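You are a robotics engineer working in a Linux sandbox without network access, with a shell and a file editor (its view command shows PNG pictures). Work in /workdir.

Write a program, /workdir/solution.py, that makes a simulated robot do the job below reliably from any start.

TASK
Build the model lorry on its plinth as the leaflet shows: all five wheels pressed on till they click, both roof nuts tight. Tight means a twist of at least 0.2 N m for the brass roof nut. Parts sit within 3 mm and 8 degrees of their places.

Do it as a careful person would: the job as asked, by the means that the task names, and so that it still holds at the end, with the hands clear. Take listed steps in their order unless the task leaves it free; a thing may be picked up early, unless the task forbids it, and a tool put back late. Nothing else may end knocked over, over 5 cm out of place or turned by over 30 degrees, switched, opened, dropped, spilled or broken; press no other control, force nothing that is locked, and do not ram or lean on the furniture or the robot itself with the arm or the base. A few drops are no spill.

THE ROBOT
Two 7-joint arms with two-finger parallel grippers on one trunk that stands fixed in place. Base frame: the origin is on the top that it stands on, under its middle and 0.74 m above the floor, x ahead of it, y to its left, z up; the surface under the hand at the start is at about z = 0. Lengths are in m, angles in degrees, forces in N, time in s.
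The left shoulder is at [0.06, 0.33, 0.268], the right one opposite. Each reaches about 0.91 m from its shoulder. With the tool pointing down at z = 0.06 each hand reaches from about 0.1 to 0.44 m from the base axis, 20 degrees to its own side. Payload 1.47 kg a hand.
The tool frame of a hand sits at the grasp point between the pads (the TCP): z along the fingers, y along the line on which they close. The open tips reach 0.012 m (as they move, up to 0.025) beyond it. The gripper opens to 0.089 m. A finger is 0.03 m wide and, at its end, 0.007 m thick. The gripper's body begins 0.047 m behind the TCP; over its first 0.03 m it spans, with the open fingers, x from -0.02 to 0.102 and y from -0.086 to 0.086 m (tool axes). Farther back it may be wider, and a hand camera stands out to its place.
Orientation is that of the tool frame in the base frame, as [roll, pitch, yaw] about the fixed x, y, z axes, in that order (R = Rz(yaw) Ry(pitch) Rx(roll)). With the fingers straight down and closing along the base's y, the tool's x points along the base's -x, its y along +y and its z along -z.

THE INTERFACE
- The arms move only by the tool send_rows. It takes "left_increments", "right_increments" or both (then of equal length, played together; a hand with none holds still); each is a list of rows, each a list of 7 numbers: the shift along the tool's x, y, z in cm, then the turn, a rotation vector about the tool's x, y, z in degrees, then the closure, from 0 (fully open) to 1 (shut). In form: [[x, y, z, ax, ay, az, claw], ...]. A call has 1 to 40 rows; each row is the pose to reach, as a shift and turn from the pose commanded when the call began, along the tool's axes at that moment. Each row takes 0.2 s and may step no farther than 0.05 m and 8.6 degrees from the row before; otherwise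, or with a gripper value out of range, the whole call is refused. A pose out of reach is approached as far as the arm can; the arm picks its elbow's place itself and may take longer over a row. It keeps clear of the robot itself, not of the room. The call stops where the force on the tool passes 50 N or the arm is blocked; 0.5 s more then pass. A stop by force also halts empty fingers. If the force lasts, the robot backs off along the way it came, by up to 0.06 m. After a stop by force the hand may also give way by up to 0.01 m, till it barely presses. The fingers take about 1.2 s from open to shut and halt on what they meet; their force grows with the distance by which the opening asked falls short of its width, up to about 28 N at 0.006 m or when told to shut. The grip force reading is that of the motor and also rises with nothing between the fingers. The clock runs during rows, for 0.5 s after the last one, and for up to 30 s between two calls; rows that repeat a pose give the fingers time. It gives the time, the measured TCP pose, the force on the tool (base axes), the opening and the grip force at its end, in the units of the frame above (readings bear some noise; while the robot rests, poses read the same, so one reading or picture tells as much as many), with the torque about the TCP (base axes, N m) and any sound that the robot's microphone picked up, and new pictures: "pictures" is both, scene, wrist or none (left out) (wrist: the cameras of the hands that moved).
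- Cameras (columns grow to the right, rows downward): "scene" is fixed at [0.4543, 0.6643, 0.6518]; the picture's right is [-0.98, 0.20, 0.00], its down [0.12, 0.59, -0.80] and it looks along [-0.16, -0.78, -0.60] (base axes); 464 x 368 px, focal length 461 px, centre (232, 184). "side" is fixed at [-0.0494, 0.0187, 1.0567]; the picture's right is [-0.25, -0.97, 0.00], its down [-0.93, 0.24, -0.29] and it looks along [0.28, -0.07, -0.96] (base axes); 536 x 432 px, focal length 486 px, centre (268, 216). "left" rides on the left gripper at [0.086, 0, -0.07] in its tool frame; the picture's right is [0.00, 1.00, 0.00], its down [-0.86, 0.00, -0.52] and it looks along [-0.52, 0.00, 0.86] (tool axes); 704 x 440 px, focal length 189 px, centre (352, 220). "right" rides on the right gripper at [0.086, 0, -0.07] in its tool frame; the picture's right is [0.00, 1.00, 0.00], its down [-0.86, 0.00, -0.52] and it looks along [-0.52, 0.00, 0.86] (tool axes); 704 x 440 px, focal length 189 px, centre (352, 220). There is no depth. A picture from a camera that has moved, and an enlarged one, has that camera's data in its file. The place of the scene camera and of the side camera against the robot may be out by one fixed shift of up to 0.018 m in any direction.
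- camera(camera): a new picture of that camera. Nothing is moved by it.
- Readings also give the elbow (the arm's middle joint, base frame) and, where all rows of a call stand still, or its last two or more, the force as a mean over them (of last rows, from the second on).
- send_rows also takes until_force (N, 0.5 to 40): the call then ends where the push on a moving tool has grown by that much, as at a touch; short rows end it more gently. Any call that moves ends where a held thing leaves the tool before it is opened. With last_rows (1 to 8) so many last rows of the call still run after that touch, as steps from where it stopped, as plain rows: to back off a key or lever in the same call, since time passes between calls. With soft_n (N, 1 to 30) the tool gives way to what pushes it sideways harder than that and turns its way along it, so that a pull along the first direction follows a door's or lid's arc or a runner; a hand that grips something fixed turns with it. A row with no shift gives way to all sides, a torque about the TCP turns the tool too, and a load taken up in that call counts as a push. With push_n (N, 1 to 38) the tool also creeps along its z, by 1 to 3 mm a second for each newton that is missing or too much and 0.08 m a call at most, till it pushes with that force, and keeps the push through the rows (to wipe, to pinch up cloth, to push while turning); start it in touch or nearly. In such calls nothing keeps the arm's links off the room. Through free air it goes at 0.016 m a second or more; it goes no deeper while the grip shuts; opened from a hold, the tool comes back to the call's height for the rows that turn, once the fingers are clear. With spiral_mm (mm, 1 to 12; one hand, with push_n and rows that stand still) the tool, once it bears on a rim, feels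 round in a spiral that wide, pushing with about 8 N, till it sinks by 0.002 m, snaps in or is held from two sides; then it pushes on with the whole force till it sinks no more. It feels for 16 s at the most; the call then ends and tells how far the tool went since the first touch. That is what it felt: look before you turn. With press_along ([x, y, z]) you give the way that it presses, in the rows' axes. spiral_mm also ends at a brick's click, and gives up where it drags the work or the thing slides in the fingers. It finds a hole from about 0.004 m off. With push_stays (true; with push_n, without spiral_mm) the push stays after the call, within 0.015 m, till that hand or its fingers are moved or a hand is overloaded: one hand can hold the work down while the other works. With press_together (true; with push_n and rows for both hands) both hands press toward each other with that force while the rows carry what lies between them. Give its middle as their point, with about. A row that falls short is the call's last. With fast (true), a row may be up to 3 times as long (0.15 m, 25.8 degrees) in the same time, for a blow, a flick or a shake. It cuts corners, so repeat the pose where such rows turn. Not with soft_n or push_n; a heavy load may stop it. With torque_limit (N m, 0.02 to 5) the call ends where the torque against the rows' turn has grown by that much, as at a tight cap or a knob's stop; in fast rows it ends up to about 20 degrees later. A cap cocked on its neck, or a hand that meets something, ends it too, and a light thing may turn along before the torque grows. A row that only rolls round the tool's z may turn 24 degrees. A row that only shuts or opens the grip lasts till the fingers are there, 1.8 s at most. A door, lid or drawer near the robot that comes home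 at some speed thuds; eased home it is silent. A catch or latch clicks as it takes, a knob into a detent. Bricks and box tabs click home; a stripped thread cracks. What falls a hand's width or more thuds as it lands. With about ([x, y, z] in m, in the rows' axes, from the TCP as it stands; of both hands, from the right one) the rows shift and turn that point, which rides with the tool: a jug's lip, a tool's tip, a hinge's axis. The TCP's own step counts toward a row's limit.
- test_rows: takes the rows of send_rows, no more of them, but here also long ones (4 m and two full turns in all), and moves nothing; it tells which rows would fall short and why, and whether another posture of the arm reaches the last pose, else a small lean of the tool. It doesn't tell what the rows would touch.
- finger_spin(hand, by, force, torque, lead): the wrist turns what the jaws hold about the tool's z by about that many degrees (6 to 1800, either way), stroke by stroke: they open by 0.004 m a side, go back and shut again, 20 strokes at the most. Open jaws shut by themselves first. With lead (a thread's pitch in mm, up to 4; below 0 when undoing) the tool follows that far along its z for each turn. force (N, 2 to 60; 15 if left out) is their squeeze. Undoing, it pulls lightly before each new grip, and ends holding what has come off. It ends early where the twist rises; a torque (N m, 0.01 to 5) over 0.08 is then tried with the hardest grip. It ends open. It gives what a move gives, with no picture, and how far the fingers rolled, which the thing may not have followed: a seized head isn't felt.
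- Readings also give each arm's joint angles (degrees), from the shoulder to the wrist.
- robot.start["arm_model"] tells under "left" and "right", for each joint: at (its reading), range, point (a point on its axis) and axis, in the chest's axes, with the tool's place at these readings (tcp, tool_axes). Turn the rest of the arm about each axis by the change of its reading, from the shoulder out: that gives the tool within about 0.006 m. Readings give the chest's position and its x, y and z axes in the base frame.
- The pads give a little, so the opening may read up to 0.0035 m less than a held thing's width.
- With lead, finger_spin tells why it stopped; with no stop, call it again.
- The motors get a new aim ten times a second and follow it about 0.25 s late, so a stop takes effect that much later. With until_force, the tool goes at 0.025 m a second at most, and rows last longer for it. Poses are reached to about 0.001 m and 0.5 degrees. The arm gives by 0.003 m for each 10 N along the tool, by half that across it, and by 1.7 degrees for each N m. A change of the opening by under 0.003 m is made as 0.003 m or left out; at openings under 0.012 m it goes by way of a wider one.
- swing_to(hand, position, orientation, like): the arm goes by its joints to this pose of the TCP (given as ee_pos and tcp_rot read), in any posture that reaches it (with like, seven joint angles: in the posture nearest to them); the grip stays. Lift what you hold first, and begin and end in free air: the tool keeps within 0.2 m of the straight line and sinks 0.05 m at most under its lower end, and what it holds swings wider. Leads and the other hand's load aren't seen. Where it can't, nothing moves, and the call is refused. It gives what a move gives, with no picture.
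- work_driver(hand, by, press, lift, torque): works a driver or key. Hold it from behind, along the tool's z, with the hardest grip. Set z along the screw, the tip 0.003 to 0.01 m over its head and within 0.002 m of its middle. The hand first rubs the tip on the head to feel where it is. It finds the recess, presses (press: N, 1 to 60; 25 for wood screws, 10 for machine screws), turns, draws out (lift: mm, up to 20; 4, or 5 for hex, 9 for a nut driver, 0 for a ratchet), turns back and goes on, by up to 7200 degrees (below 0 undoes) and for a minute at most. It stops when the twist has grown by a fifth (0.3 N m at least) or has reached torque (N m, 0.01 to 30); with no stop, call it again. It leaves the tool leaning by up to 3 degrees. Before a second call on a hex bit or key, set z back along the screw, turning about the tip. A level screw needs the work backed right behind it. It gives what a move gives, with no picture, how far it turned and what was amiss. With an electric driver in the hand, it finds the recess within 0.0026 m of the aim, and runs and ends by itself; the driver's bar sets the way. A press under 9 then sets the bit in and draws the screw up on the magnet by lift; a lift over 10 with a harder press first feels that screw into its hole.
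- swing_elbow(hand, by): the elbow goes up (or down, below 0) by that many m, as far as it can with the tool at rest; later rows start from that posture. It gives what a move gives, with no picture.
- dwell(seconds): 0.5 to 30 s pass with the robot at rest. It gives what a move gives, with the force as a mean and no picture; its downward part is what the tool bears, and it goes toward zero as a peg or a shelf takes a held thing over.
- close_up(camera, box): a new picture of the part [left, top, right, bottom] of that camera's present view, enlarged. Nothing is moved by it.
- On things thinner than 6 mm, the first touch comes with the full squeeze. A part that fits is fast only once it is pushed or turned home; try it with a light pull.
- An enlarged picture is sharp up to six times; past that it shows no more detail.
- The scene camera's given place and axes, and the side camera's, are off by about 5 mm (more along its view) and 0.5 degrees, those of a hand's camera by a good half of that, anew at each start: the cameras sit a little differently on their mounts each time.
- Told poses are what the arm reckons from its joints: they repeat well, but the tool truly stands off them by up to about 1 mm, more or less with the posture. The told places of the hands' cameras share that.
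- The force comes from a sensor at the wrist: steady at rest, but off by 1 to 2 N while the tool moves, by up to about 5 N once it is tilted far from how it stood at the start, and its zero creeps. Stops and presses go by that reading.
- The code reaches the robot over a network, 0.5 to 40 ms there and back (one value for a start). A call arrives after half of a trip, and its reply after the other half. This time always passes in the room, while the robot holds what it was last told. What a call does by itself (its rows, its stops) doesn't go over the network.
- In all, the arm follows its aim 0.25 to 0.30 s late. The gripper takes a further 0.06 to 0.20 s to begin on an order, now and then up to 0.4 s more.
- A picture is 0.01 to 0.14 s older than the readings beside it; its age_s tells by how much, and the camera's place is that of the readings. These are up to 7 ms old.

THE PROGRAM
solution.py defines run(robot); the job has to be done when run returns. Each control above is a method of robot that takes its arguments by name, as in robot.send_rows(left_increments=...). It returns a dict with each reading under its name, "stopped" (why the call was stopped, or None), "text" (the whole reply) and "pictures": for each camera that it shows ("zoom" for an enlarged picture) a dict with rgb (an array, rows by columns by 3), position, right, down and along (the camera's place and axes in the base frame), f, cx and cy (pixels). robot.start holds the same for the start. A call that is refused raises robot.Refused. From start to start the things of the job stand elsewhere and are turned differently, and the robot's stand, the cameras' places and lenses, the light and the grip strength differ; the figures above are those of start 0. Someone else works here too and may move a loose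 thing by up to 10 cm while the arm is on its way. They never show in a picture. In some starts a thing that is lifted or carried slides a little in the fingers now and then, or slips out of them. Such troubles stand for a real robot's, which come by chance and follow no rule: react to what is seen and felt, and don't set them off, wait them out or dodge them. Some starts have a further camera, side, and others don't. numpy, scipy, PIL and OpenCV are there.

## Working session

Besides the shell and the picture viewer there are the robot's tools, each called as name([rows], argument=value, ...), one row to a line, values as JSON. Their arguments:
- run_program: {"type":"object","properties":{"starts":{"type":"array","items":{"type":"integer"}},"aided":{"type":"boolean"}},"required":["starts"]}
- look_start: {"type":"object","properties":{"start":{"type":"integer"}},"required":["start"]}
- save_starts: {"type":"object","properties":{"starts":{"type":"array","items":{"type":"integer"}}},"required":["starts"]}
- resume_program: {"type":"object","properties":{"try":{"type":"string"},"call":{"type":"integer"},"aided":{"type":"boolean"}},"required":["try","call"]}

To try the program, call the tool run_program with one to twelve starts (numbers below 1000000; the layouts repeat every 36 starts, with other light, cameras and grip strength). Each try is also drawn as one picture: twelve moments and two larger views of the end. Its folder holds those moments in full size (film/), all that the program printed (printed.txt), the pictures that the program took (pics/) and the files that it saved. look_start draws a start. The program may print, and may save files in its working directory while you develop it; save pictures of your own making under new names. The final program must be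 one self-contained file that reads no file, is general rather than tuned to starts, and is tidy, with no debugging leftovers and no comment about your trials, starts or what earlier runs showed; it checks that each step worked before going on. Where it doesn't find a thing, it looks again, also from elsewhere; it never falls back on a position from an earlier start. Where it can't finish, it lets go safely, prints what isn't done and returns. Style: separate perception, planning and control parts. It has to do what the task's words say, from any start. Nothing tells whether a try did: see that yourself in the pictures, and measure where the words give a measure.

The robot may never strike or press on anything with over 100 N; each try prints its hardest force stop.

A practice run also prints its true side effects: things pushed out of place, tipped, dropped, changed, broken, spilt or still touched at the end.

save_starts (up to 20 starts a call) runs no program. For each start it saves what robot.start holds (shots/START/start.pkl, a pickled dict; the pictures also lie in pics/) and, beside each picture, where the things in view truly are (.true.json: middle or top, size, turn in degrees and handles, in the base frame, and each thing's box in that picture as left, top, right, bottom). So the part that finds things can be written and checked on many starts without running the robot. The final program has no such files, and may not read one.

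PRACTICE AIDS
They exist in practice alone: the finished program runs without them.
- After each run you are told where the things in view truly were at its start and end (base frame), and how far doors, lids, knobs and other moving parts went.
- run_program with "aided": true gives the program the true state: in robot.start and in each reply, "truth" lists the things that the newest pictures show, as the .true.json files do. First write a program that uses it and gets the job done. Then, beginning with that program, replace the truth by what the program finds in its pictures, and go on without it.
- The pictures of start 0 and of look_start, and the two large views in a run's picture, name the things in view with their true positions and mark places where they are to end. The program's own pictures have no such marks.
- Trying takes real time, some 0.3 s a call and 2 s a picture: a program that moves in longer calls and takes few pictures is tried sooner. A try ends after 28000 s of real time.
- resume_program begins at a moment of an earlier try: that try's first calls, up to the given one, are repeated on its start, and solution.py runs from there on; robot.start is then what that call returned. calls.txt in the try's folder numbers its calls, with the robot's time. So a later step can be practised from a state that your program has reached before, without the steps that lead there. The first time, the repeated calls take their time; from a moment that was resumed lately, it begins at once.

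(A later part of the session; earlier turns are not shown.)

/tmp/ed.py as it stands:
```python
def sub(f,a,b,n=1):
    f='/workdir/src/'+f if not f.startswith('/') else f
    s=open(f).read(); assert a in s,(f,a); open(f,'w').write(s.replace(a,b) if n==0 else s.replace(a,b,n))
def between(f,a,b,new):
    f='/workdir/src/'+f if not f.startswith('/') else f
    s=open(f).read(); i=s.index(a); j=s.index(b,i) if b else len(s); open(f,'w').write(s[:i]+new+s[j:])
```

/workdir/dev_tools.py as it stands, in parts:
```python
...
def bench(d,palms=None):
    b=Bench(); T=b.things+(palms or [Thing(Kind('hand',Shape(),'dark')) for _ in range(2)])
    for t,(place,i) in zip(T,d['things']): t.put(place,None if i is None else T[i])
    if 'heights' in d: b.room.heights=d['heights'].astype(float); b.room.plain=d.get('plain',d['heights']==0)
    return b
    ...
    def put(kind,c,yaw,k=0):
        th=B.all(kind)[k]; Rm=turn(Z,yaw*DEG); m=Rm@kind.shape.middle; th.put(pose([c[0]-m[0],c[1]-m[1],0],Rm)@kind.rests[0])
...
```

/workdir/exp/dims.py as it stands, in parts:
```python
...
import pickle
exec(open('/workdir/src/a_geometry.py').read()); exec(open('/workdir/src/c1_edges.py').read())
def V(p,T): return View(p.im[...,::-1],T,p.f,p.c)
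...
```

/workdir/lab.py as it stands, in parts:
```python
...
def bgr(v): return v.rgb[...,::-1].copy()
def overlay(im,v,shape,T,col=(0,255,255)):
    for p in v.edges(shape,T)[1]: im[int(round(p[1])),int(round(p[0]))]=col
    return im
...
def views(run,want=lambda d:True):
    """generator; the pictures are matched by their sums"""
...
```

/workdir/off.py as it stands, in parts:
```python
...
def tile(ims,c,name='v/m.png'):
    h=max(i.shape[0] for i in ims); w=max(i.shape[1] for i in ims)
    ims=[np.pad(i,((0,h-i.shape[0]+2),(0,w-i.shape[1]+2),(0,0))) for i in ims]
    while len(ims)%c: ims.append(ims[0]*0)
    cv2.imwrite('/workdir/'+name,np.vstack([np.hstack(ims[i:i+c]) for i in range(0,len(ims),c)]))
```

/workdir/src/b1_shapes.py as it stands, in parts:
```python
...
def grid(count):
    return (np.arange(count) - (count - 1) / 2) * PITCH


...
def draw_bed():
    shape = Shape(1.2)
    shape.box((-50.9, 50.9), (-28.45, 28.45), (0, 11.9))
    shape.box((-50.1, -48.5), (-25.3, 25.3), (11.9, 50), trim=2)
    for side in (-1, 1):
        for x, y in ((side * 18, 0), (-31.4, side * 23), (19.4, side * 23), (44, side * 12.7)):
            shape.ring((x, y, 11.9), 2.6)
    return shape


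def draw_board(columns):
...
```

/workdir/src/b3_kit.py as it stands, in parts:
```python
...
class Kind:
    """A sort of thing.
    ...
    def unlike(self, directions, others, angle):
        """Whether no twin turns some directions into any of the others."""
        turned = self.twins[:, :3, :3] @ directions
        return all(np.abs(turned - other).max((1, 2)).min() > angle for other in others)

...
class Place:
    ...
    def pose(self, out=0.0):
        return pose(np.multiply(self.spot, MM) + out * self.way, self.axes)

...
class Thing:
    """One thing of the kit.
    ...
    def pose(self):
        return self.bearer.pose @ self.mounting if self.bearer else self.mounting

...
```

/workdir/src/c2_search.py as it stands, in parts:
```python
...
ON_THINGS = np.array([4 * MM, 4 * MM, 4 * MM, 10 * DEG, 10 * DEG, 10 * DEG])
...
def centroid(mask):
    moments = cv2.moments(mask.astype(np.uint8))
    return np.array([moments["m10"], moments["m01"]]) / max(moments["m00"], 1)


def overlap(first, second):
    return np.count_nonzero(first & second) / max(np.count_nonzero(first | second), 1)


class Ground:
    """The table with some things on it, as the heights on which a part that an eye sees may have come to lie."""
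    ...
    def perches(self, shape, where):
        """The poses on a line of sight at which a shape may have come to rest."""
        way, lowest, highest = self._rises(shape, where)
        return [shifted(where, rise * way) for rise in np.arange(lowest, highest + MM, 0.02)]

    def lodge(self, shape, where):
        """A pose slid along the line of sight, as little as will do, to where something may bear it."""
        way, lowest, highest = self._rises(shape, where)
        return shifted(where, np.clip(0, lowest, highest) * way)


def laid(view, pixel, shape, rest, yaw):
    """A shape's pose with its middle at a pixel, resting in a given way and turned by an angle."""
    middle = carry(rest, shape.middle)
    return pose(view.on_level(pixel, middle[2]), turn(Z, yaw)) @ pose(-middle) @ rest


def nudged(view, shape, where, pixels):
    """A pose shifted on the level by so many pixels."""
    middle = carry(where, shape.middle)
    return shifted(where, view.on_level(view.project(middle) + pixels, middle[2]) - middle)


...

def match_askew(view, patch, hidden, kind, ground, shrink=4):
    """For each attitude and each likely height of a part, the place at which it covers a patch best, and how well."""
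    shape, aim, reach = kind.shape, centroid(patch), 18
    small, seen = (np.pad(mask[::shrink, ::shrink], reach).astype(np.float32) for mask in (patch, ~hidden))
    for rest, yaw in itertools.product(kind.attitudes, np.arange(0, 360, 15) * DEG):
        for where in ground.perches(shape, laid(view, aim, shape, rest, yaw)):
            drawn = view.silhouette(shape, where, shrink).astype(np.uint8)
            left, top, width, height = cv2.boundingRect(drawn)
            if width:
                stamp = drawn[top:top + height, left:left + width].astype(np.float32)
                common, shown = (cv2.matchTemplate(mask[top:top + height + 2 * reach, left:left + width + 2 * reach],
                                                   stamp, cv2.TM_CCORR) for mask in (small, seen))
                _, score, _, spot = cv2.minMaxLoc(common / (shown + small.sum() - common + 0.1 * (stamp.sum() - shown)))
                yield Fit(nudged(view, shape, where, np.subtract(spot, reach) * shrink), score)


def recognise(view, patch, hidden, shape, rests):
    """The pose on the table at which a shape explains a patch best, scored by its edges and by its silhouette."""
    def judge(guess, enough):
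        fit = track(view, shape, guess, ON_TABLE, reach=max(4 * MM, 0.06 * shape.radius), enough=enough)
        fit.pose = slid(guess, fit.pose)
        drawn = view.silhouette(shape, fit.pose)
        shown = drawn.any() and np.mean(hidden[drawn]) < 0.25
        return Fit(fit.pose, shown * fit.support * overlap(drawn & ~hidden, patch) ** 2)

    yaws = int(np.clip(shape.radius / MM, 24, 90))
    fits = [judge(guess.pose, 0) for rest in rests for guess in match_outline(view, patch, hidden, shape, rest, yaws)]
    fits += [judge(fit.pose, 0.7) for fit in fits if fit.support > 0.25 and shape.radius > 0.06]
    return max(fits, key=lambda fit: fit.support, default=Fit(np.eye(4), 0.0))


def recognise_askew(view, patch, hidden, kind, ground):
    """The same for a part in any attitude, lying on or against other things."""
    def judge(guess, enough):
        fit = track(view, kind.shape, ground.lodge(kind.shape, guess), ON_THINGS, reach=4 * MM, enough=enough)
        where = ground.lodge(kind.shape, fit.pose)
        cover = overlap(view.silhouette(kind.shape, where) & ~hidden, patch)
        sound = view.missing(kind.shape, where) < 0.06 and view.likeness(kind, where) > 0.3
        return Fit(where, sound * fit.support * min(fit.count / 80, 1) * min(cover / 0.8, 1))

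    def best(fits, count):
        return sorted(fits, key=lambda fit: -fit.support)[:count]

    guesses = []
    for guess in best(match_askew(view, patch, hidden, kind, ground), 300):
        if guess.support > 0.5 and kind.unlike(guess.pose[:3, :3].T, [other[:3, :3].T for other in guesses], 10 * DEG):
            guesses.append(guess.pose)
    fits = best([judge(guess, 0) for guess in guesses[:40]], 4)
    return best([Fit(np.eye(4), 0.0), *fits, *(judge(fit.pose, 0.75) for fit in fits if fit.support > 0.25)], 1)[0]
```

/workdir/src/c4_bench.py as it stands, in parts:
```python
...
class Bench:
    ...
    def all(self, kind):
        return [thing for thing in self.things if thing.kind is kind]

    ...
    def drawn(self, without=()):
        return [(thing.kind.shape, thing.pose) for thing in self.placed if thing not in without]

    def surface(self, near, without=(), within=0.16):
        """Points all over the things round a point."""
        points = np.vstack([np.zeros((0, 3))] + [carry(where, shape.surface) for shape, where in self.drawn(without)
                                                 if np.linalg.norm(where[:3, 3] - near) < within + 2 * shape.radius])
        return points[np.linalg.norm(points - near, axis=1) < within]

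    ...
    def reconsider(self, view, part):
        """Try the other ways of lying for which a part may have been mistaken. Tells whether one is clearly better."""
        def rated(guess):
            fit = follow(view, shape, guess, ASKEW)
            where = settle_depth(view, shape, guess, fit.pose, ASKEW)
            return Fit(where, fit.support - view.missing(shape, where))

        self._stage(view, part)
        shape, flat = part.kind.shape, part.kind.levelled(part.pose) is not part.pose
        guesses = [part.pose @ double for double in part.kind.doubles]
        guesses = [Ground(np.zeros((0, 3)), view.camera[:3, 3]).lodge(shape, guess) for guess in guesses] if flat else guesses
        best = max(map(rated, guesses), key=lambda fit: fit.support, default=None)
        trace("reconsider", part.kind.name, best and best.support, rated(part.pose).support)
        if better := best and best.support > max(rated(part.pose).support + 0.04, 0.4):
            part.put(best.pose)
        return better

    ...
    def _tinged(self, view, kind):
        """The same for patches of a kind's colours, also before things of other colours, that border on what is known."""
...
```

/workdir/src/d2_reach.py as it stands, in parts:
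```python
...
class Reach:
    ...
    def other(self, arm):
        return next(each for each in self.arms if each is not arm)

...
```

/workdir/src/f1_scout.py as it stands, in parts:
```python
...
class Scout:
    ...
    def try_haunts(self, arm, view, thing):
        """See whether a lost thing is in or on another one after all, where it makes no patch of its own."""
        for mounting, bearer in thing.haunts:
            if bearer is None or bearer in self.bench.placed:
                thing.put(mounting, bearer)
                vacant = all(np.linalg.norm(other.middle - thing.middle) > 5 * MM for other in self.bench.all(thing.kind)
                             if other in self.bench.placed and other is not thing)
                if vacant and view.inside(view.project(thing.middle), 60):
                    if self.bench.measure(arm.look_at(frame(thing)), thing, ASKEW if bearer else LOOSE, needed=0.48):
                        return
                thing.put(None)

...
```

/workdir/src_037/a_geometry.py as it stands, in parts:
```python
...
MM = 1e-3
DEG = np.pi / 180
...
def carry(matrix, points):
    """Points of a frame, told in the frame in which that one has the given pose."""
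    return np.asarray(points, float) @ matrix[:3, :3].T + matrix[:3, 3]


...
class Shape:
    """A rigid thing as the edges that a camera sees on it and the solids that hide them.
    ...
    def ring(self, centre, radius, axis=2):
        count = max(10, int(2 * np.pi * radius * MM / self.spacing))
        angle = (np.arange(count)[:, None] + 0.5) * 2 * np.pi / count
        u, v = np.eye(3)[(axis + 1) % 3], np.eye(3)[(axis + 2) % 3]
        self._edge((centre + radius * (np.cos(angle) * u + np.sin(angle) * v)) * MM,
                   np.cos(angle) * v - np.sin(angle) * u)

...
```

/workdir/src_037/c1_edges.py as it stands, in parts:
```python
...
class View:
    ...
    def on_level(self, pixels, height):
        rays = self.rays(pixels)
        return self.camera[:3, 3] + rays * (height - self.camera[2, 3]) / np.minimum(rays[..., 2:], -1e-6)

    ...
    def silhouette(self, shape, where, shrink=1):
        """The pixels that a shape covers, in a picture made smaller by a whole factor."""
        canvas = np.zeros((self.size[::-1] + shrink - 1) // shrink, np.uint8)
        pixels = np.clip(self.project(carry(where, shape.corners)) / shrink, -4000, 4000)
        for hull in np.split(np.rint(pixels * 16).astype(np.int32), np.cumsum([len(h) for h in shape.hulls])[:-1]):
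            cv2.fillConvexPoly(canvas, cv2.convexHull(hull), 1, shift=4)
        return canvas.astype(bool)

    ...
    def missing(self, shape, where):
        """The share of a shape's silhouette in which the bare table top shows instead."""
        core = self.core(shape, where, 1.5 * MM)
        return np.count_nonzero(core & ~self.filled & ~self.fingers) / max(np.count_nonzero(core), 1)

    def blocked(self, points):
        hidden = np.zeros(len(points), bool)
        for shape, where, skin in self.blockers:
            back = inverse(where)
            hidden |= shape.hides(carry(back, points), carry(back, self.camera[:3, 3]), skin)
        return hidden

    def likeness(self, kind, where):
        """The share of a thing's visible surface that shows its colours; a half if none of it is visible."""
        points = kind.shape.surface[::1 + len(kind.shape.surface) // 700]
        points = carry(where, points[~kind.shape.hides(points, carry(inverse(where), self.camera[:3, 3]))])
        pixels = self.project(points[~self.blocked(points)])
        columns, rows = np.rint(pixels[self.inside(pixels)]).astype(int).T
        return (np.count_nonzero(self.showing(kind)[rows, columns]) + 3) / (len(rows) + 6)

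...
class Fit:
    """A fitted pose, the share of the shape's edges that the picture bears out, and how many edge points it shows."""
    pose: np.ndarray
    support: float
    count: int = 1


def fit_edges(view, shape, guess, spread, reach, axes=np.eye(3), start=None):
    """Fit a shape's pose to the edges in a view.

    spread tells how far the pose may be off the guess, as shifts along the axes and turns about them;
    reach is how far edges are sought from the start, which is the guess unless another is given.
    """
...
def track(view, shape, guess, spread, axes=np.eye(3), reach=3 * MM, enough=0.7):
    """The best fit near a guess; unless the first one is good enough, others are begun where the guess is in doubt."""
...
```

View /workdir/v/m.png

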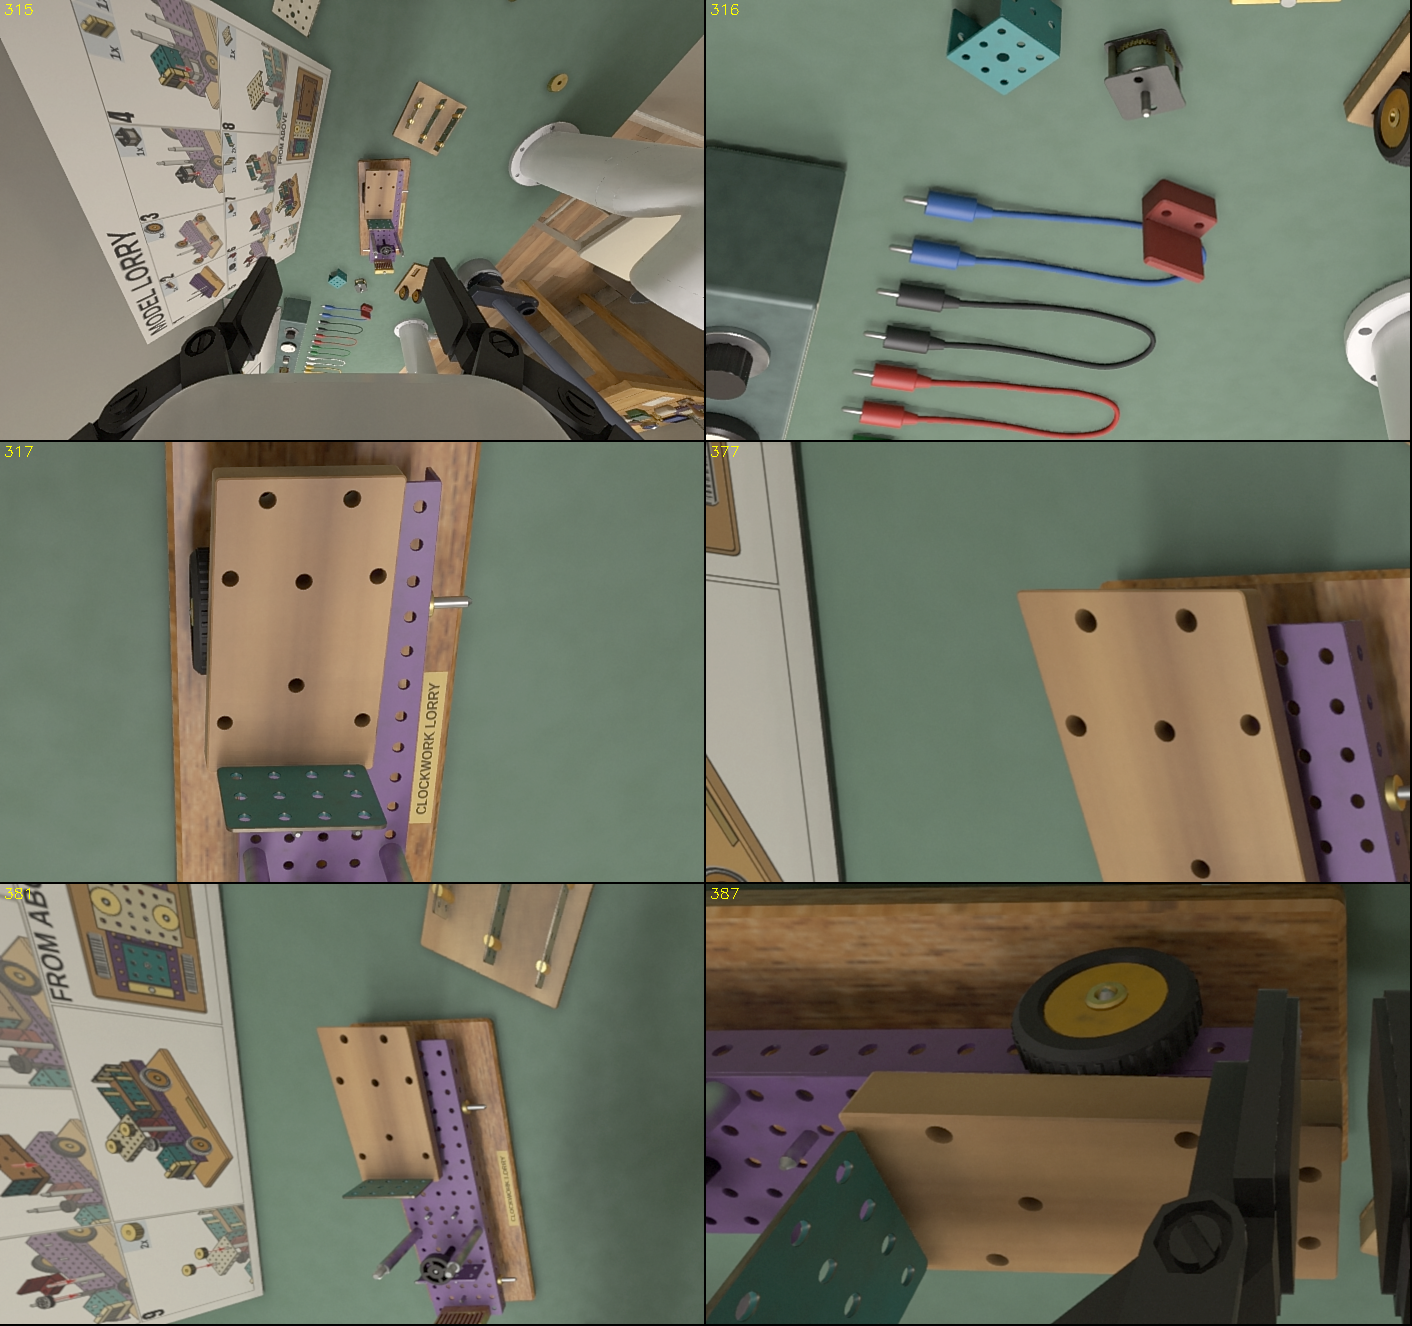

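```bash
cd /workdir; python - <<'E'
from ed import *
sub('b1_shapes.py','''            shape.ring((x, y, 11.9), 2.6)
''','''            shape.ring((x, y, 11.9), 2.6)
        for y, z in itertools.product(grid(4), 31 + grid(3)):
            shape.ring((-49.3 + side * 0.8, y, z), 2.1, axis=0)
''')
sub('c2_search.py','''        return Fit(where, sound * fit.support * min(fit.count / 80, 1) * min(cover / 0.8, 1))
''','''        in_sight = 1 - view.blocked(carry(where, kind.shape.surface[::9])).mean()
        return Fit(where, sound * fit.support * min(fit.count / 80, 1) * min(cover / 0.8, 1) * min(in_sight / 0.9, 1))
''')
E
./mk.sh exp/j0.py; cat > exp/t.py <<'E'
from lab import *
import dev_tools as D
run=sys.argv[1]; kind=globals()[sys.argv[2]]; calls=list(map(int,sys.argv[3:])); V={v.d['call']:v for v in views(run,lambda d:d['call'] in calls)}; ims=[]
for c,v in V.items():
    B=D.bench(v.d['state'],[Thing(Kind('hand',Shape(),'dark')) for _ in range(2)]); p=B.all(kind)[0]; p.put(None)
    v.blockers = [(*v.hand, -1.5 * MM)] + [(shape, where, 2 * MM) for shape, where in B.drawn()]
    ground = Ground(B.surface(v.on_level(v.size / 2, 0.02), within=0.25), v.camera[:3, 3])
    P=B._tinged(v,kind)
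    if not P: print(c,'no patch'); continue
    patch,hidden=max(P,key=lambda x:x[0].sum())
    im=bgr(v); im[hidden]//=3; im[patch,2]=255; ims.append(im)
    fit=recognise_askew(v,patch,hidden,kind,ground); print(c,fit.support,carry(fit.pose,kind.shape.middle),fit.pose[2,:3]); ims.append(overlay(bgr(v),v,kind.shape,fit.pose,(0,0,255)))
tile(ims,2)
E
OMP_NUM_THREADS=1 timeout 500 python -m exp.t 038_start144 BED 317 381 327
```

```text
317 0.6923144393121317 [ 0.3773 -0.1949  0.0644] [-0.0038  0.0629 -0.998 ]
327 0.7582865624475825 [ 0.3654 -0.1858  0.0614] [ 0.1845 -0.3199 -0.9293]
381 0.8516781253600678 [ 0.3796 -0.1822  0.0522] [ 0.0044  0.3334 -0.9428]
```

View /workdir/v/m.png

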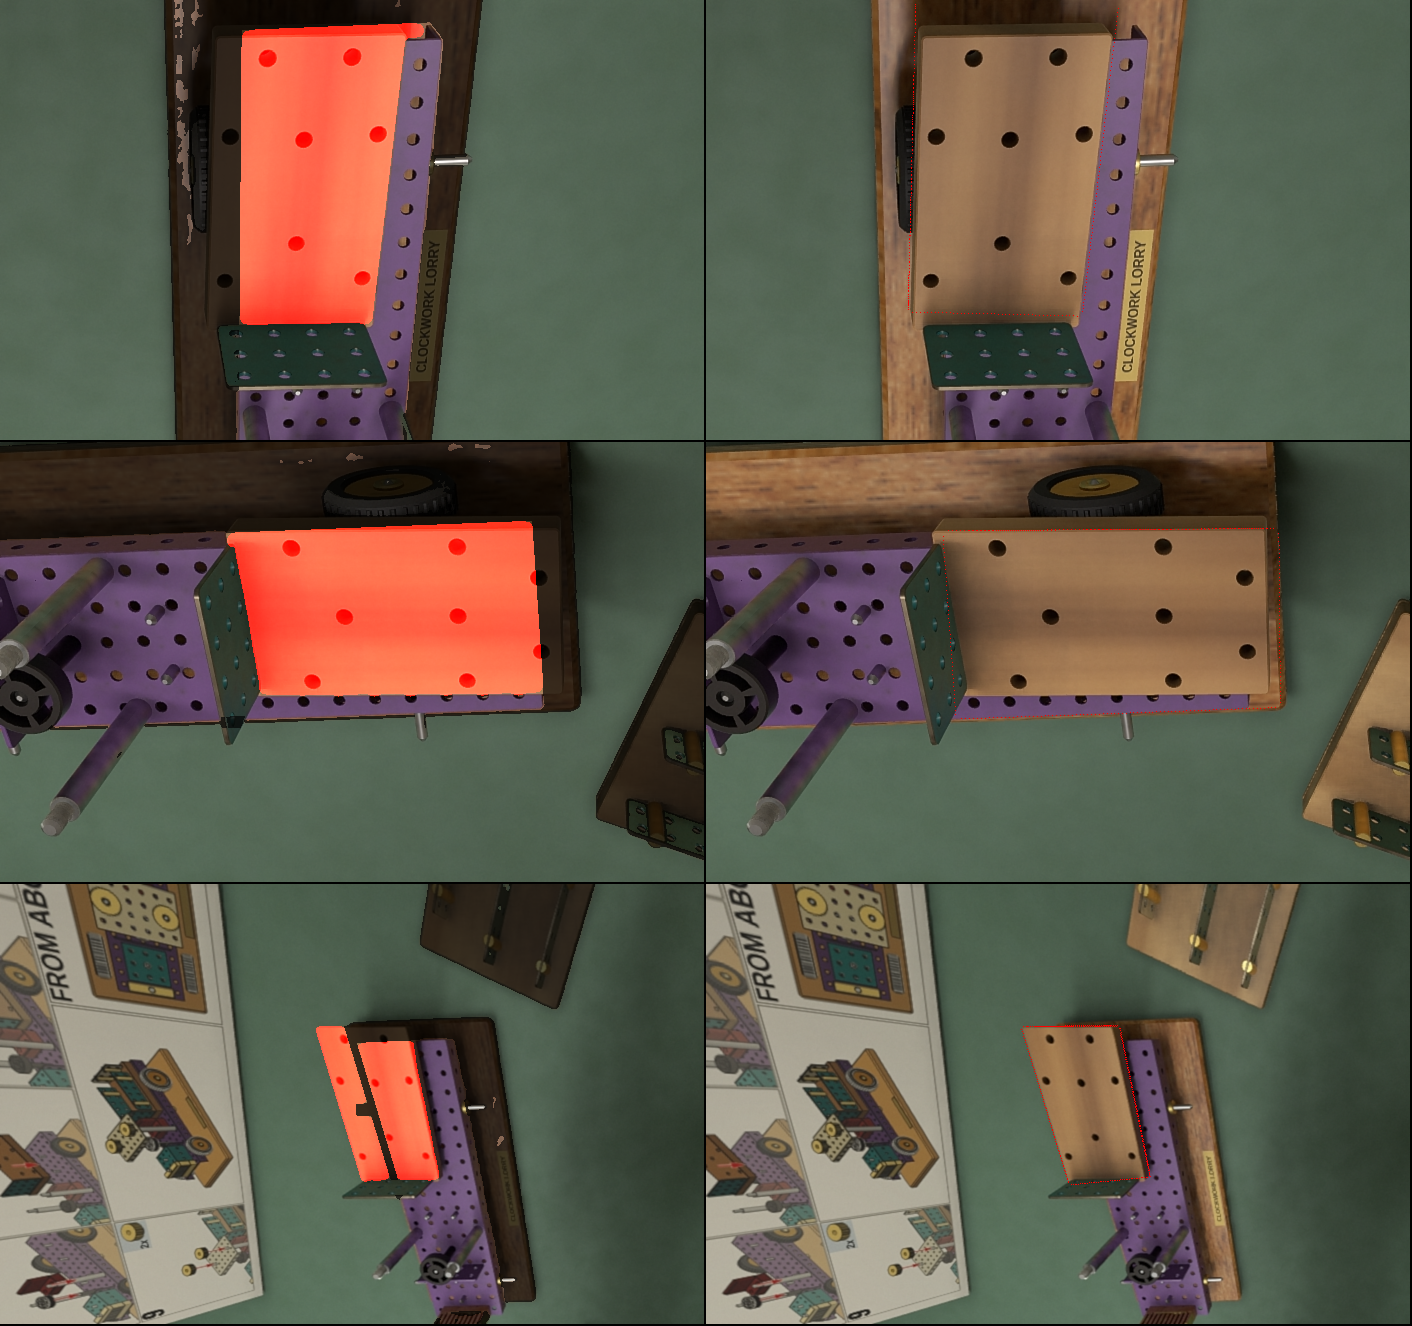

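```bash
cd /workdir; python - <<'E'
from ed import *
sub('c1_edges.py','''    count: int = 1

''','''    count: int = 1

    @property
    def evidence(self):
        """How far beyond chance the fit is: of two that are borne out as well, the one that shows more counts for more."""
        return (self.support - 0.2) * np.sqrt(self.count)

''')
between('c2_search.py','def match_askew','def recognise(','''def match_askew(view, patch, hidden, shape, rest, ground, shrink=4, reach=18):
    """For each turn and each likely height of a shape in an attitude, where it covers a patch best, and how well."""
    small, seen = (np.pad(mask[::shrink, ::shrink], reach).astype(np.float32) for mask in (patch, ~hidden))
    aim = centroid(patch)
    for yaw in np.arange(0, 360, 15) * DEG:
        for where in ground.perches(shape, laid(view, aim, shape, rest, yaw)):
            drawn = view.silhouette(shape, where, shrink).astype(np.uint8)
            left, top, width, height = cv2.boundingRect(drawn)
            if width:
                stamp = drawn[top:top + height, left:left + width].astype(np.float32)
                common, shown = (cv2.matchTemplate(mask[top:top + height + 2 * reach, left:left + width + 2 * reach],
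                                                   stamp, cv2.TM_CCORR) for mask in (small, seen))
                _, score, _, spot = cv2.minMaxLoc(common / (shown + small.sum() - common + 0.1 * (stamp.sum() - shown)))
                yield Fit(nudged(view, shape, where, np.subtract(spot, reach) * shrink), score)


''')
s=open('src/c2_search.py').read()
s=s[:s.index('def recognise_askew')]+'''def recognise_askew(view, patch, hidden, kind, ground):
    """The same for a part in any attitude, lying on or against other things."""
    def judge(guess, enough):
        fit = track(view, kind.shape, ground.lodge(kind.shape, guess), ON_THINGS, reach=4 * MM, enough=enough)
        where = ground.lodge(kind.shape, fit.pose)
        cover = overlap(view.silhouette(kind.shape, where) & ~hidden, patch)
        sound = view.missing(kind.shape, where) < 0.06 and view.likeness(kind, where) > 0.3
        return Fit(where, sound * fit.support * min(fit.count / 80, 1) * min(cover / 0.75, 1), fit.count)

    def best(fits, count):
        return sorted(fits, key=lambda fit: -fit.evidence)[:count]

    def varied(fits, count):
        chosen = []
        for fit in best((fit for fit in fits if fit.support > 0.5), 8 * count):
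            if kind.unlike(fit.pose[:3, :3].T, [other[:3, :3].T for other in chosen], 10 * DEG):
                chosen.append(fit.pose)
        return chosen[:count]

    matches = [list(match_askew(view, patch, hidden, kind.shape, rest, ground)) for rest in kind.attitudes]
    guesses = varied(itertools.chain(*matches), 30) + [guess for fits in matches[:len(kind.rests)] for guess in varied(fits, 4)]
    fits = best([judge(guess, 0) for guess in guesses], 4)
    return best([Fit(np.eye(4), 0.0), *fits, *(judge(fit.pose, 0.75) for fit in fits if fit.support > 0.25)], 1)[0]
'''
open('src/c2_search.py','w').write(s)
sub('c4_bench.py','return Fit(where, fit.support - view.missing(shape, where))','return Fit(where, fit.support - view.missing(shape, where), fit.count)')
sub('c4_bench.py','best = max(map(rated, guesses), key=lambda fit: fit.support, default=None)','best = max(map(rated, guesses), key=lambda fit: fit.evidence, default=None)')
sub('c4_bench.py','if better := best and best.support > max(rated(part.pose).support + 0.04, 0.4):','if better := best and best.support > 0.4 and best.evidence > 1.12 * rated(part.pose).evidence:')
E
./mk.sh exp/j0.py;  OMP_NUM_THREADS=1 timeout 500 python -m exp.t 038_start144 BED 317 381 327; grep -h -B1 -A3 "lies another" runs/038_*/log.txt | cut -c1-170 | head -70
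```

```text
317 0.6250492830774581 [ 0.3736 -0.182   0.052 ] [ 0.0107  0.0427 -0.999 ]
327 0.7582865624475825 [ 0.3654 -0.1858  0.0614] [ 0.1845 -0.3199 -0.9293]
381 0.8516781253600678 [ 0.3796 -0.1822  0.0522] [ 0.0044  0.3334 -0.9428]
539   reconsider load bed 0.4278526820260463 0.21623921121986878
539 SETBACK the load bed lies another way than it seemed
539   plan load bed [ 359. -172.  105.] to TABLE [188. 588.   0.] w 56.9 tip [40.  0. 16.] total 4.53 left lean 39 [-58   4   0 131  42   8 162] cost 1.89 ret 0.00 sweep 
545   forgot load bed
545 SETBACK the load bed has been moved
--
199   reconsider clockwork unit 0.7824598982273379 0.7156302463831168
199 SETBACK the clockwork unit lies another way than it seemed
199   plan clockwork unit [476. -43.  17.] to TABLE [225. -70.  17.] w 33.8 tip [ 0. 10. 20.] total 1.56 left lean 0 [ -42   18    0   97    0   65 -110] cost 0.90 ret 0.
206   reconsider clockwork unit 0.7333963463086843 0.6880275393053134
206 SETBACK the clockwork unit lies another way than it seemed
206   plan clockwork unit [481. -32.  17.] to TABLE [225. -79.   8.] w 33.8 tip [0. 8. 0.] total 2.74 left lean 15 [-37  15   0 103 -17  59 -96] cost 1.47 ret 0.00 sweep 
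213   reconsider clockwork unit 0.7833101324980941 0.7541421156404575
213     measure clockwork unit s 0.75 m 0.000 c 0.47 [ 0.4 -0.1  0.  -0.1  0.   0. ] err [ 0.9  0.1 -0.1]
--
232   reconsider clockwork unit 0.5159176182491357 0.45861071081066
232 SETBACK the clockwork unit lies another way than it seemed
232   plan clockwork unit [476. -45.  14.] to TABLE [225. -70.  17.] w 33.8 tip [ 0. 14. 24.] total 1.79 left lean 12 [-38  16   0 100 -13  61  81] cost 1.00 ret 0.00 swe
240   reconsider clockwork unit 0.6782673896144434 0.5228255634333315
240 SETBACK the clockwork unit lies another way than it seemed
240   plan clockwork unit [481. -32.  17.] to TABLE [225. -79.   8.] w 33.8 tip [ 0. 14.  0.] total 2.70 left lean 15 [-37  15   0 103 -17  59 -96] cost 1.34 ret 0.00 swe
248   reconsider clockwork unit 0.7675293349380432 0.7376443331417453
248     measure clockwork unit s 0.74 m 0.000 c 0.49 [-0.2 -0.1 -0.  -0.1  0.  -0.1] err [ 0.6  0.1 -0.1]
--
183   reconsider radiator 0.44338117914852976 0.39293188457303646
183 SETBACK the radiator lies another way than it seemed
183   plan radiator [216. 253.  15.] to TABLE [296.  50.   5.] w 44.0 tip [ 4.  0. 13.] total 2.41 left lean 30 [  1 -38   0 153 -17  90  18] cost 1.46 ret 0.00 sweep 0
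190   reconsider radiator 0.4468573320991873 0.619417441551928
190     measure radiator s 0.62 m 0.000 c 0.86 [ 0.3  0.4  0.7 -1.1 -4.7  2.6] err [ 0.9 -0.1  0.4]
--
239   reconsider clockwork unit 0.6563620045193708 0.6073586194808098
239 SETBACK the clockwork unit lies another way than it seemed
239   plan clockwork unit [ 378. -212.    9.] to TABLE [212.  87.  17.] w 33.8 tip [-0.  0. 14.] total 2.61 left lean 30 [-49  28   0  87 -33  65 -83] cost 1.09 ret 0.00 
246   reconsider clockwork unit 0.629353984571194 0.6183246558117423
246     measure clockwork unit s 0.62 m 0.000 c 0.57 [-1.  -1.1 -2.6  0.1  0.3 -0.2] 
--
332   reconsider clockwork unit 0.6781391309882643 0.5916446049236997
332 SETBACK the clockwork unit lies another way than it seemed
332   plan clockwork unit [205.  75.  15.] to TABLE [218.  75.  17.] w 33.8 tip [ 2.  0. -7.] total 3.80 right lean 56 [  69  -29    0  159 -126   10  -96] cost 2.35 ret 
341   reconsider clockwork unit 0.6309271033713966 0.5429439848006777
341 SETBACK the clockwork unit lies another way than it seemed
341   plan clockwork unit [206.  75.  15.] to TABLE [188.  87.  17.] w 33.8 tip [-14.   0.   4.] total 0.84 right lean 52 [  50   18    0  105   37   95 -140] cost 0.78 r
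350   reconsider clockwork unit 0.6737359748681125 0.6789412820354443
350     measure clockwork unit s 0.58 m 0.000 c 0.54 [-0.8 -0.6  0.2 -0.1  0.4  0.5] err [-1.4 -0.2  0.5]
--
648   reconsider load bed 0.7626352595691317 0.5698549374136637
648 SETBACK the load bed lies another way than it seemed
648   plan load bed [ 423. -110.   28.] to TABLE [179.  79.  14.] w 1.6 tip [-49. -20.  34.] total 2.78 left lean 0 [-53  29   0  81   0  70 -49] cost 0.82 ret 0.00 sweep
655   reconsider load bed 0.6993457683416221 0.7098305005889739
655     measure load bed s 0.71 m 0.000 c 0.67 [-0.3  0.5 -0.5 -0.1  0.4  0.1] err [-1.1  0.  -1.2]
--
190   reconsider clockwork unit 0.7864880972518606 0.7041964532588734
190 SETBACK the clockwork unit lies another way than it seemed
190   plan clockwork unit [175.  64.  17.] to TABLE [313. 188.   0.] w 33.8 tip [ 5.  0. 16.] total 2.90 right lean 30 [ 90 -10   0 135 -35  61 -70] cost 1.87 ret 0.00 sw
197   reconsider clockwork unit 0.7318565709786508 0.7650503686305037
197     measure clockwork unit s 0.77 m 0.000 c 0.65 [ 0.6  0.   0.  -0.1 -0.3  0. ] err [ 0.4  0.2 -0.1]
```

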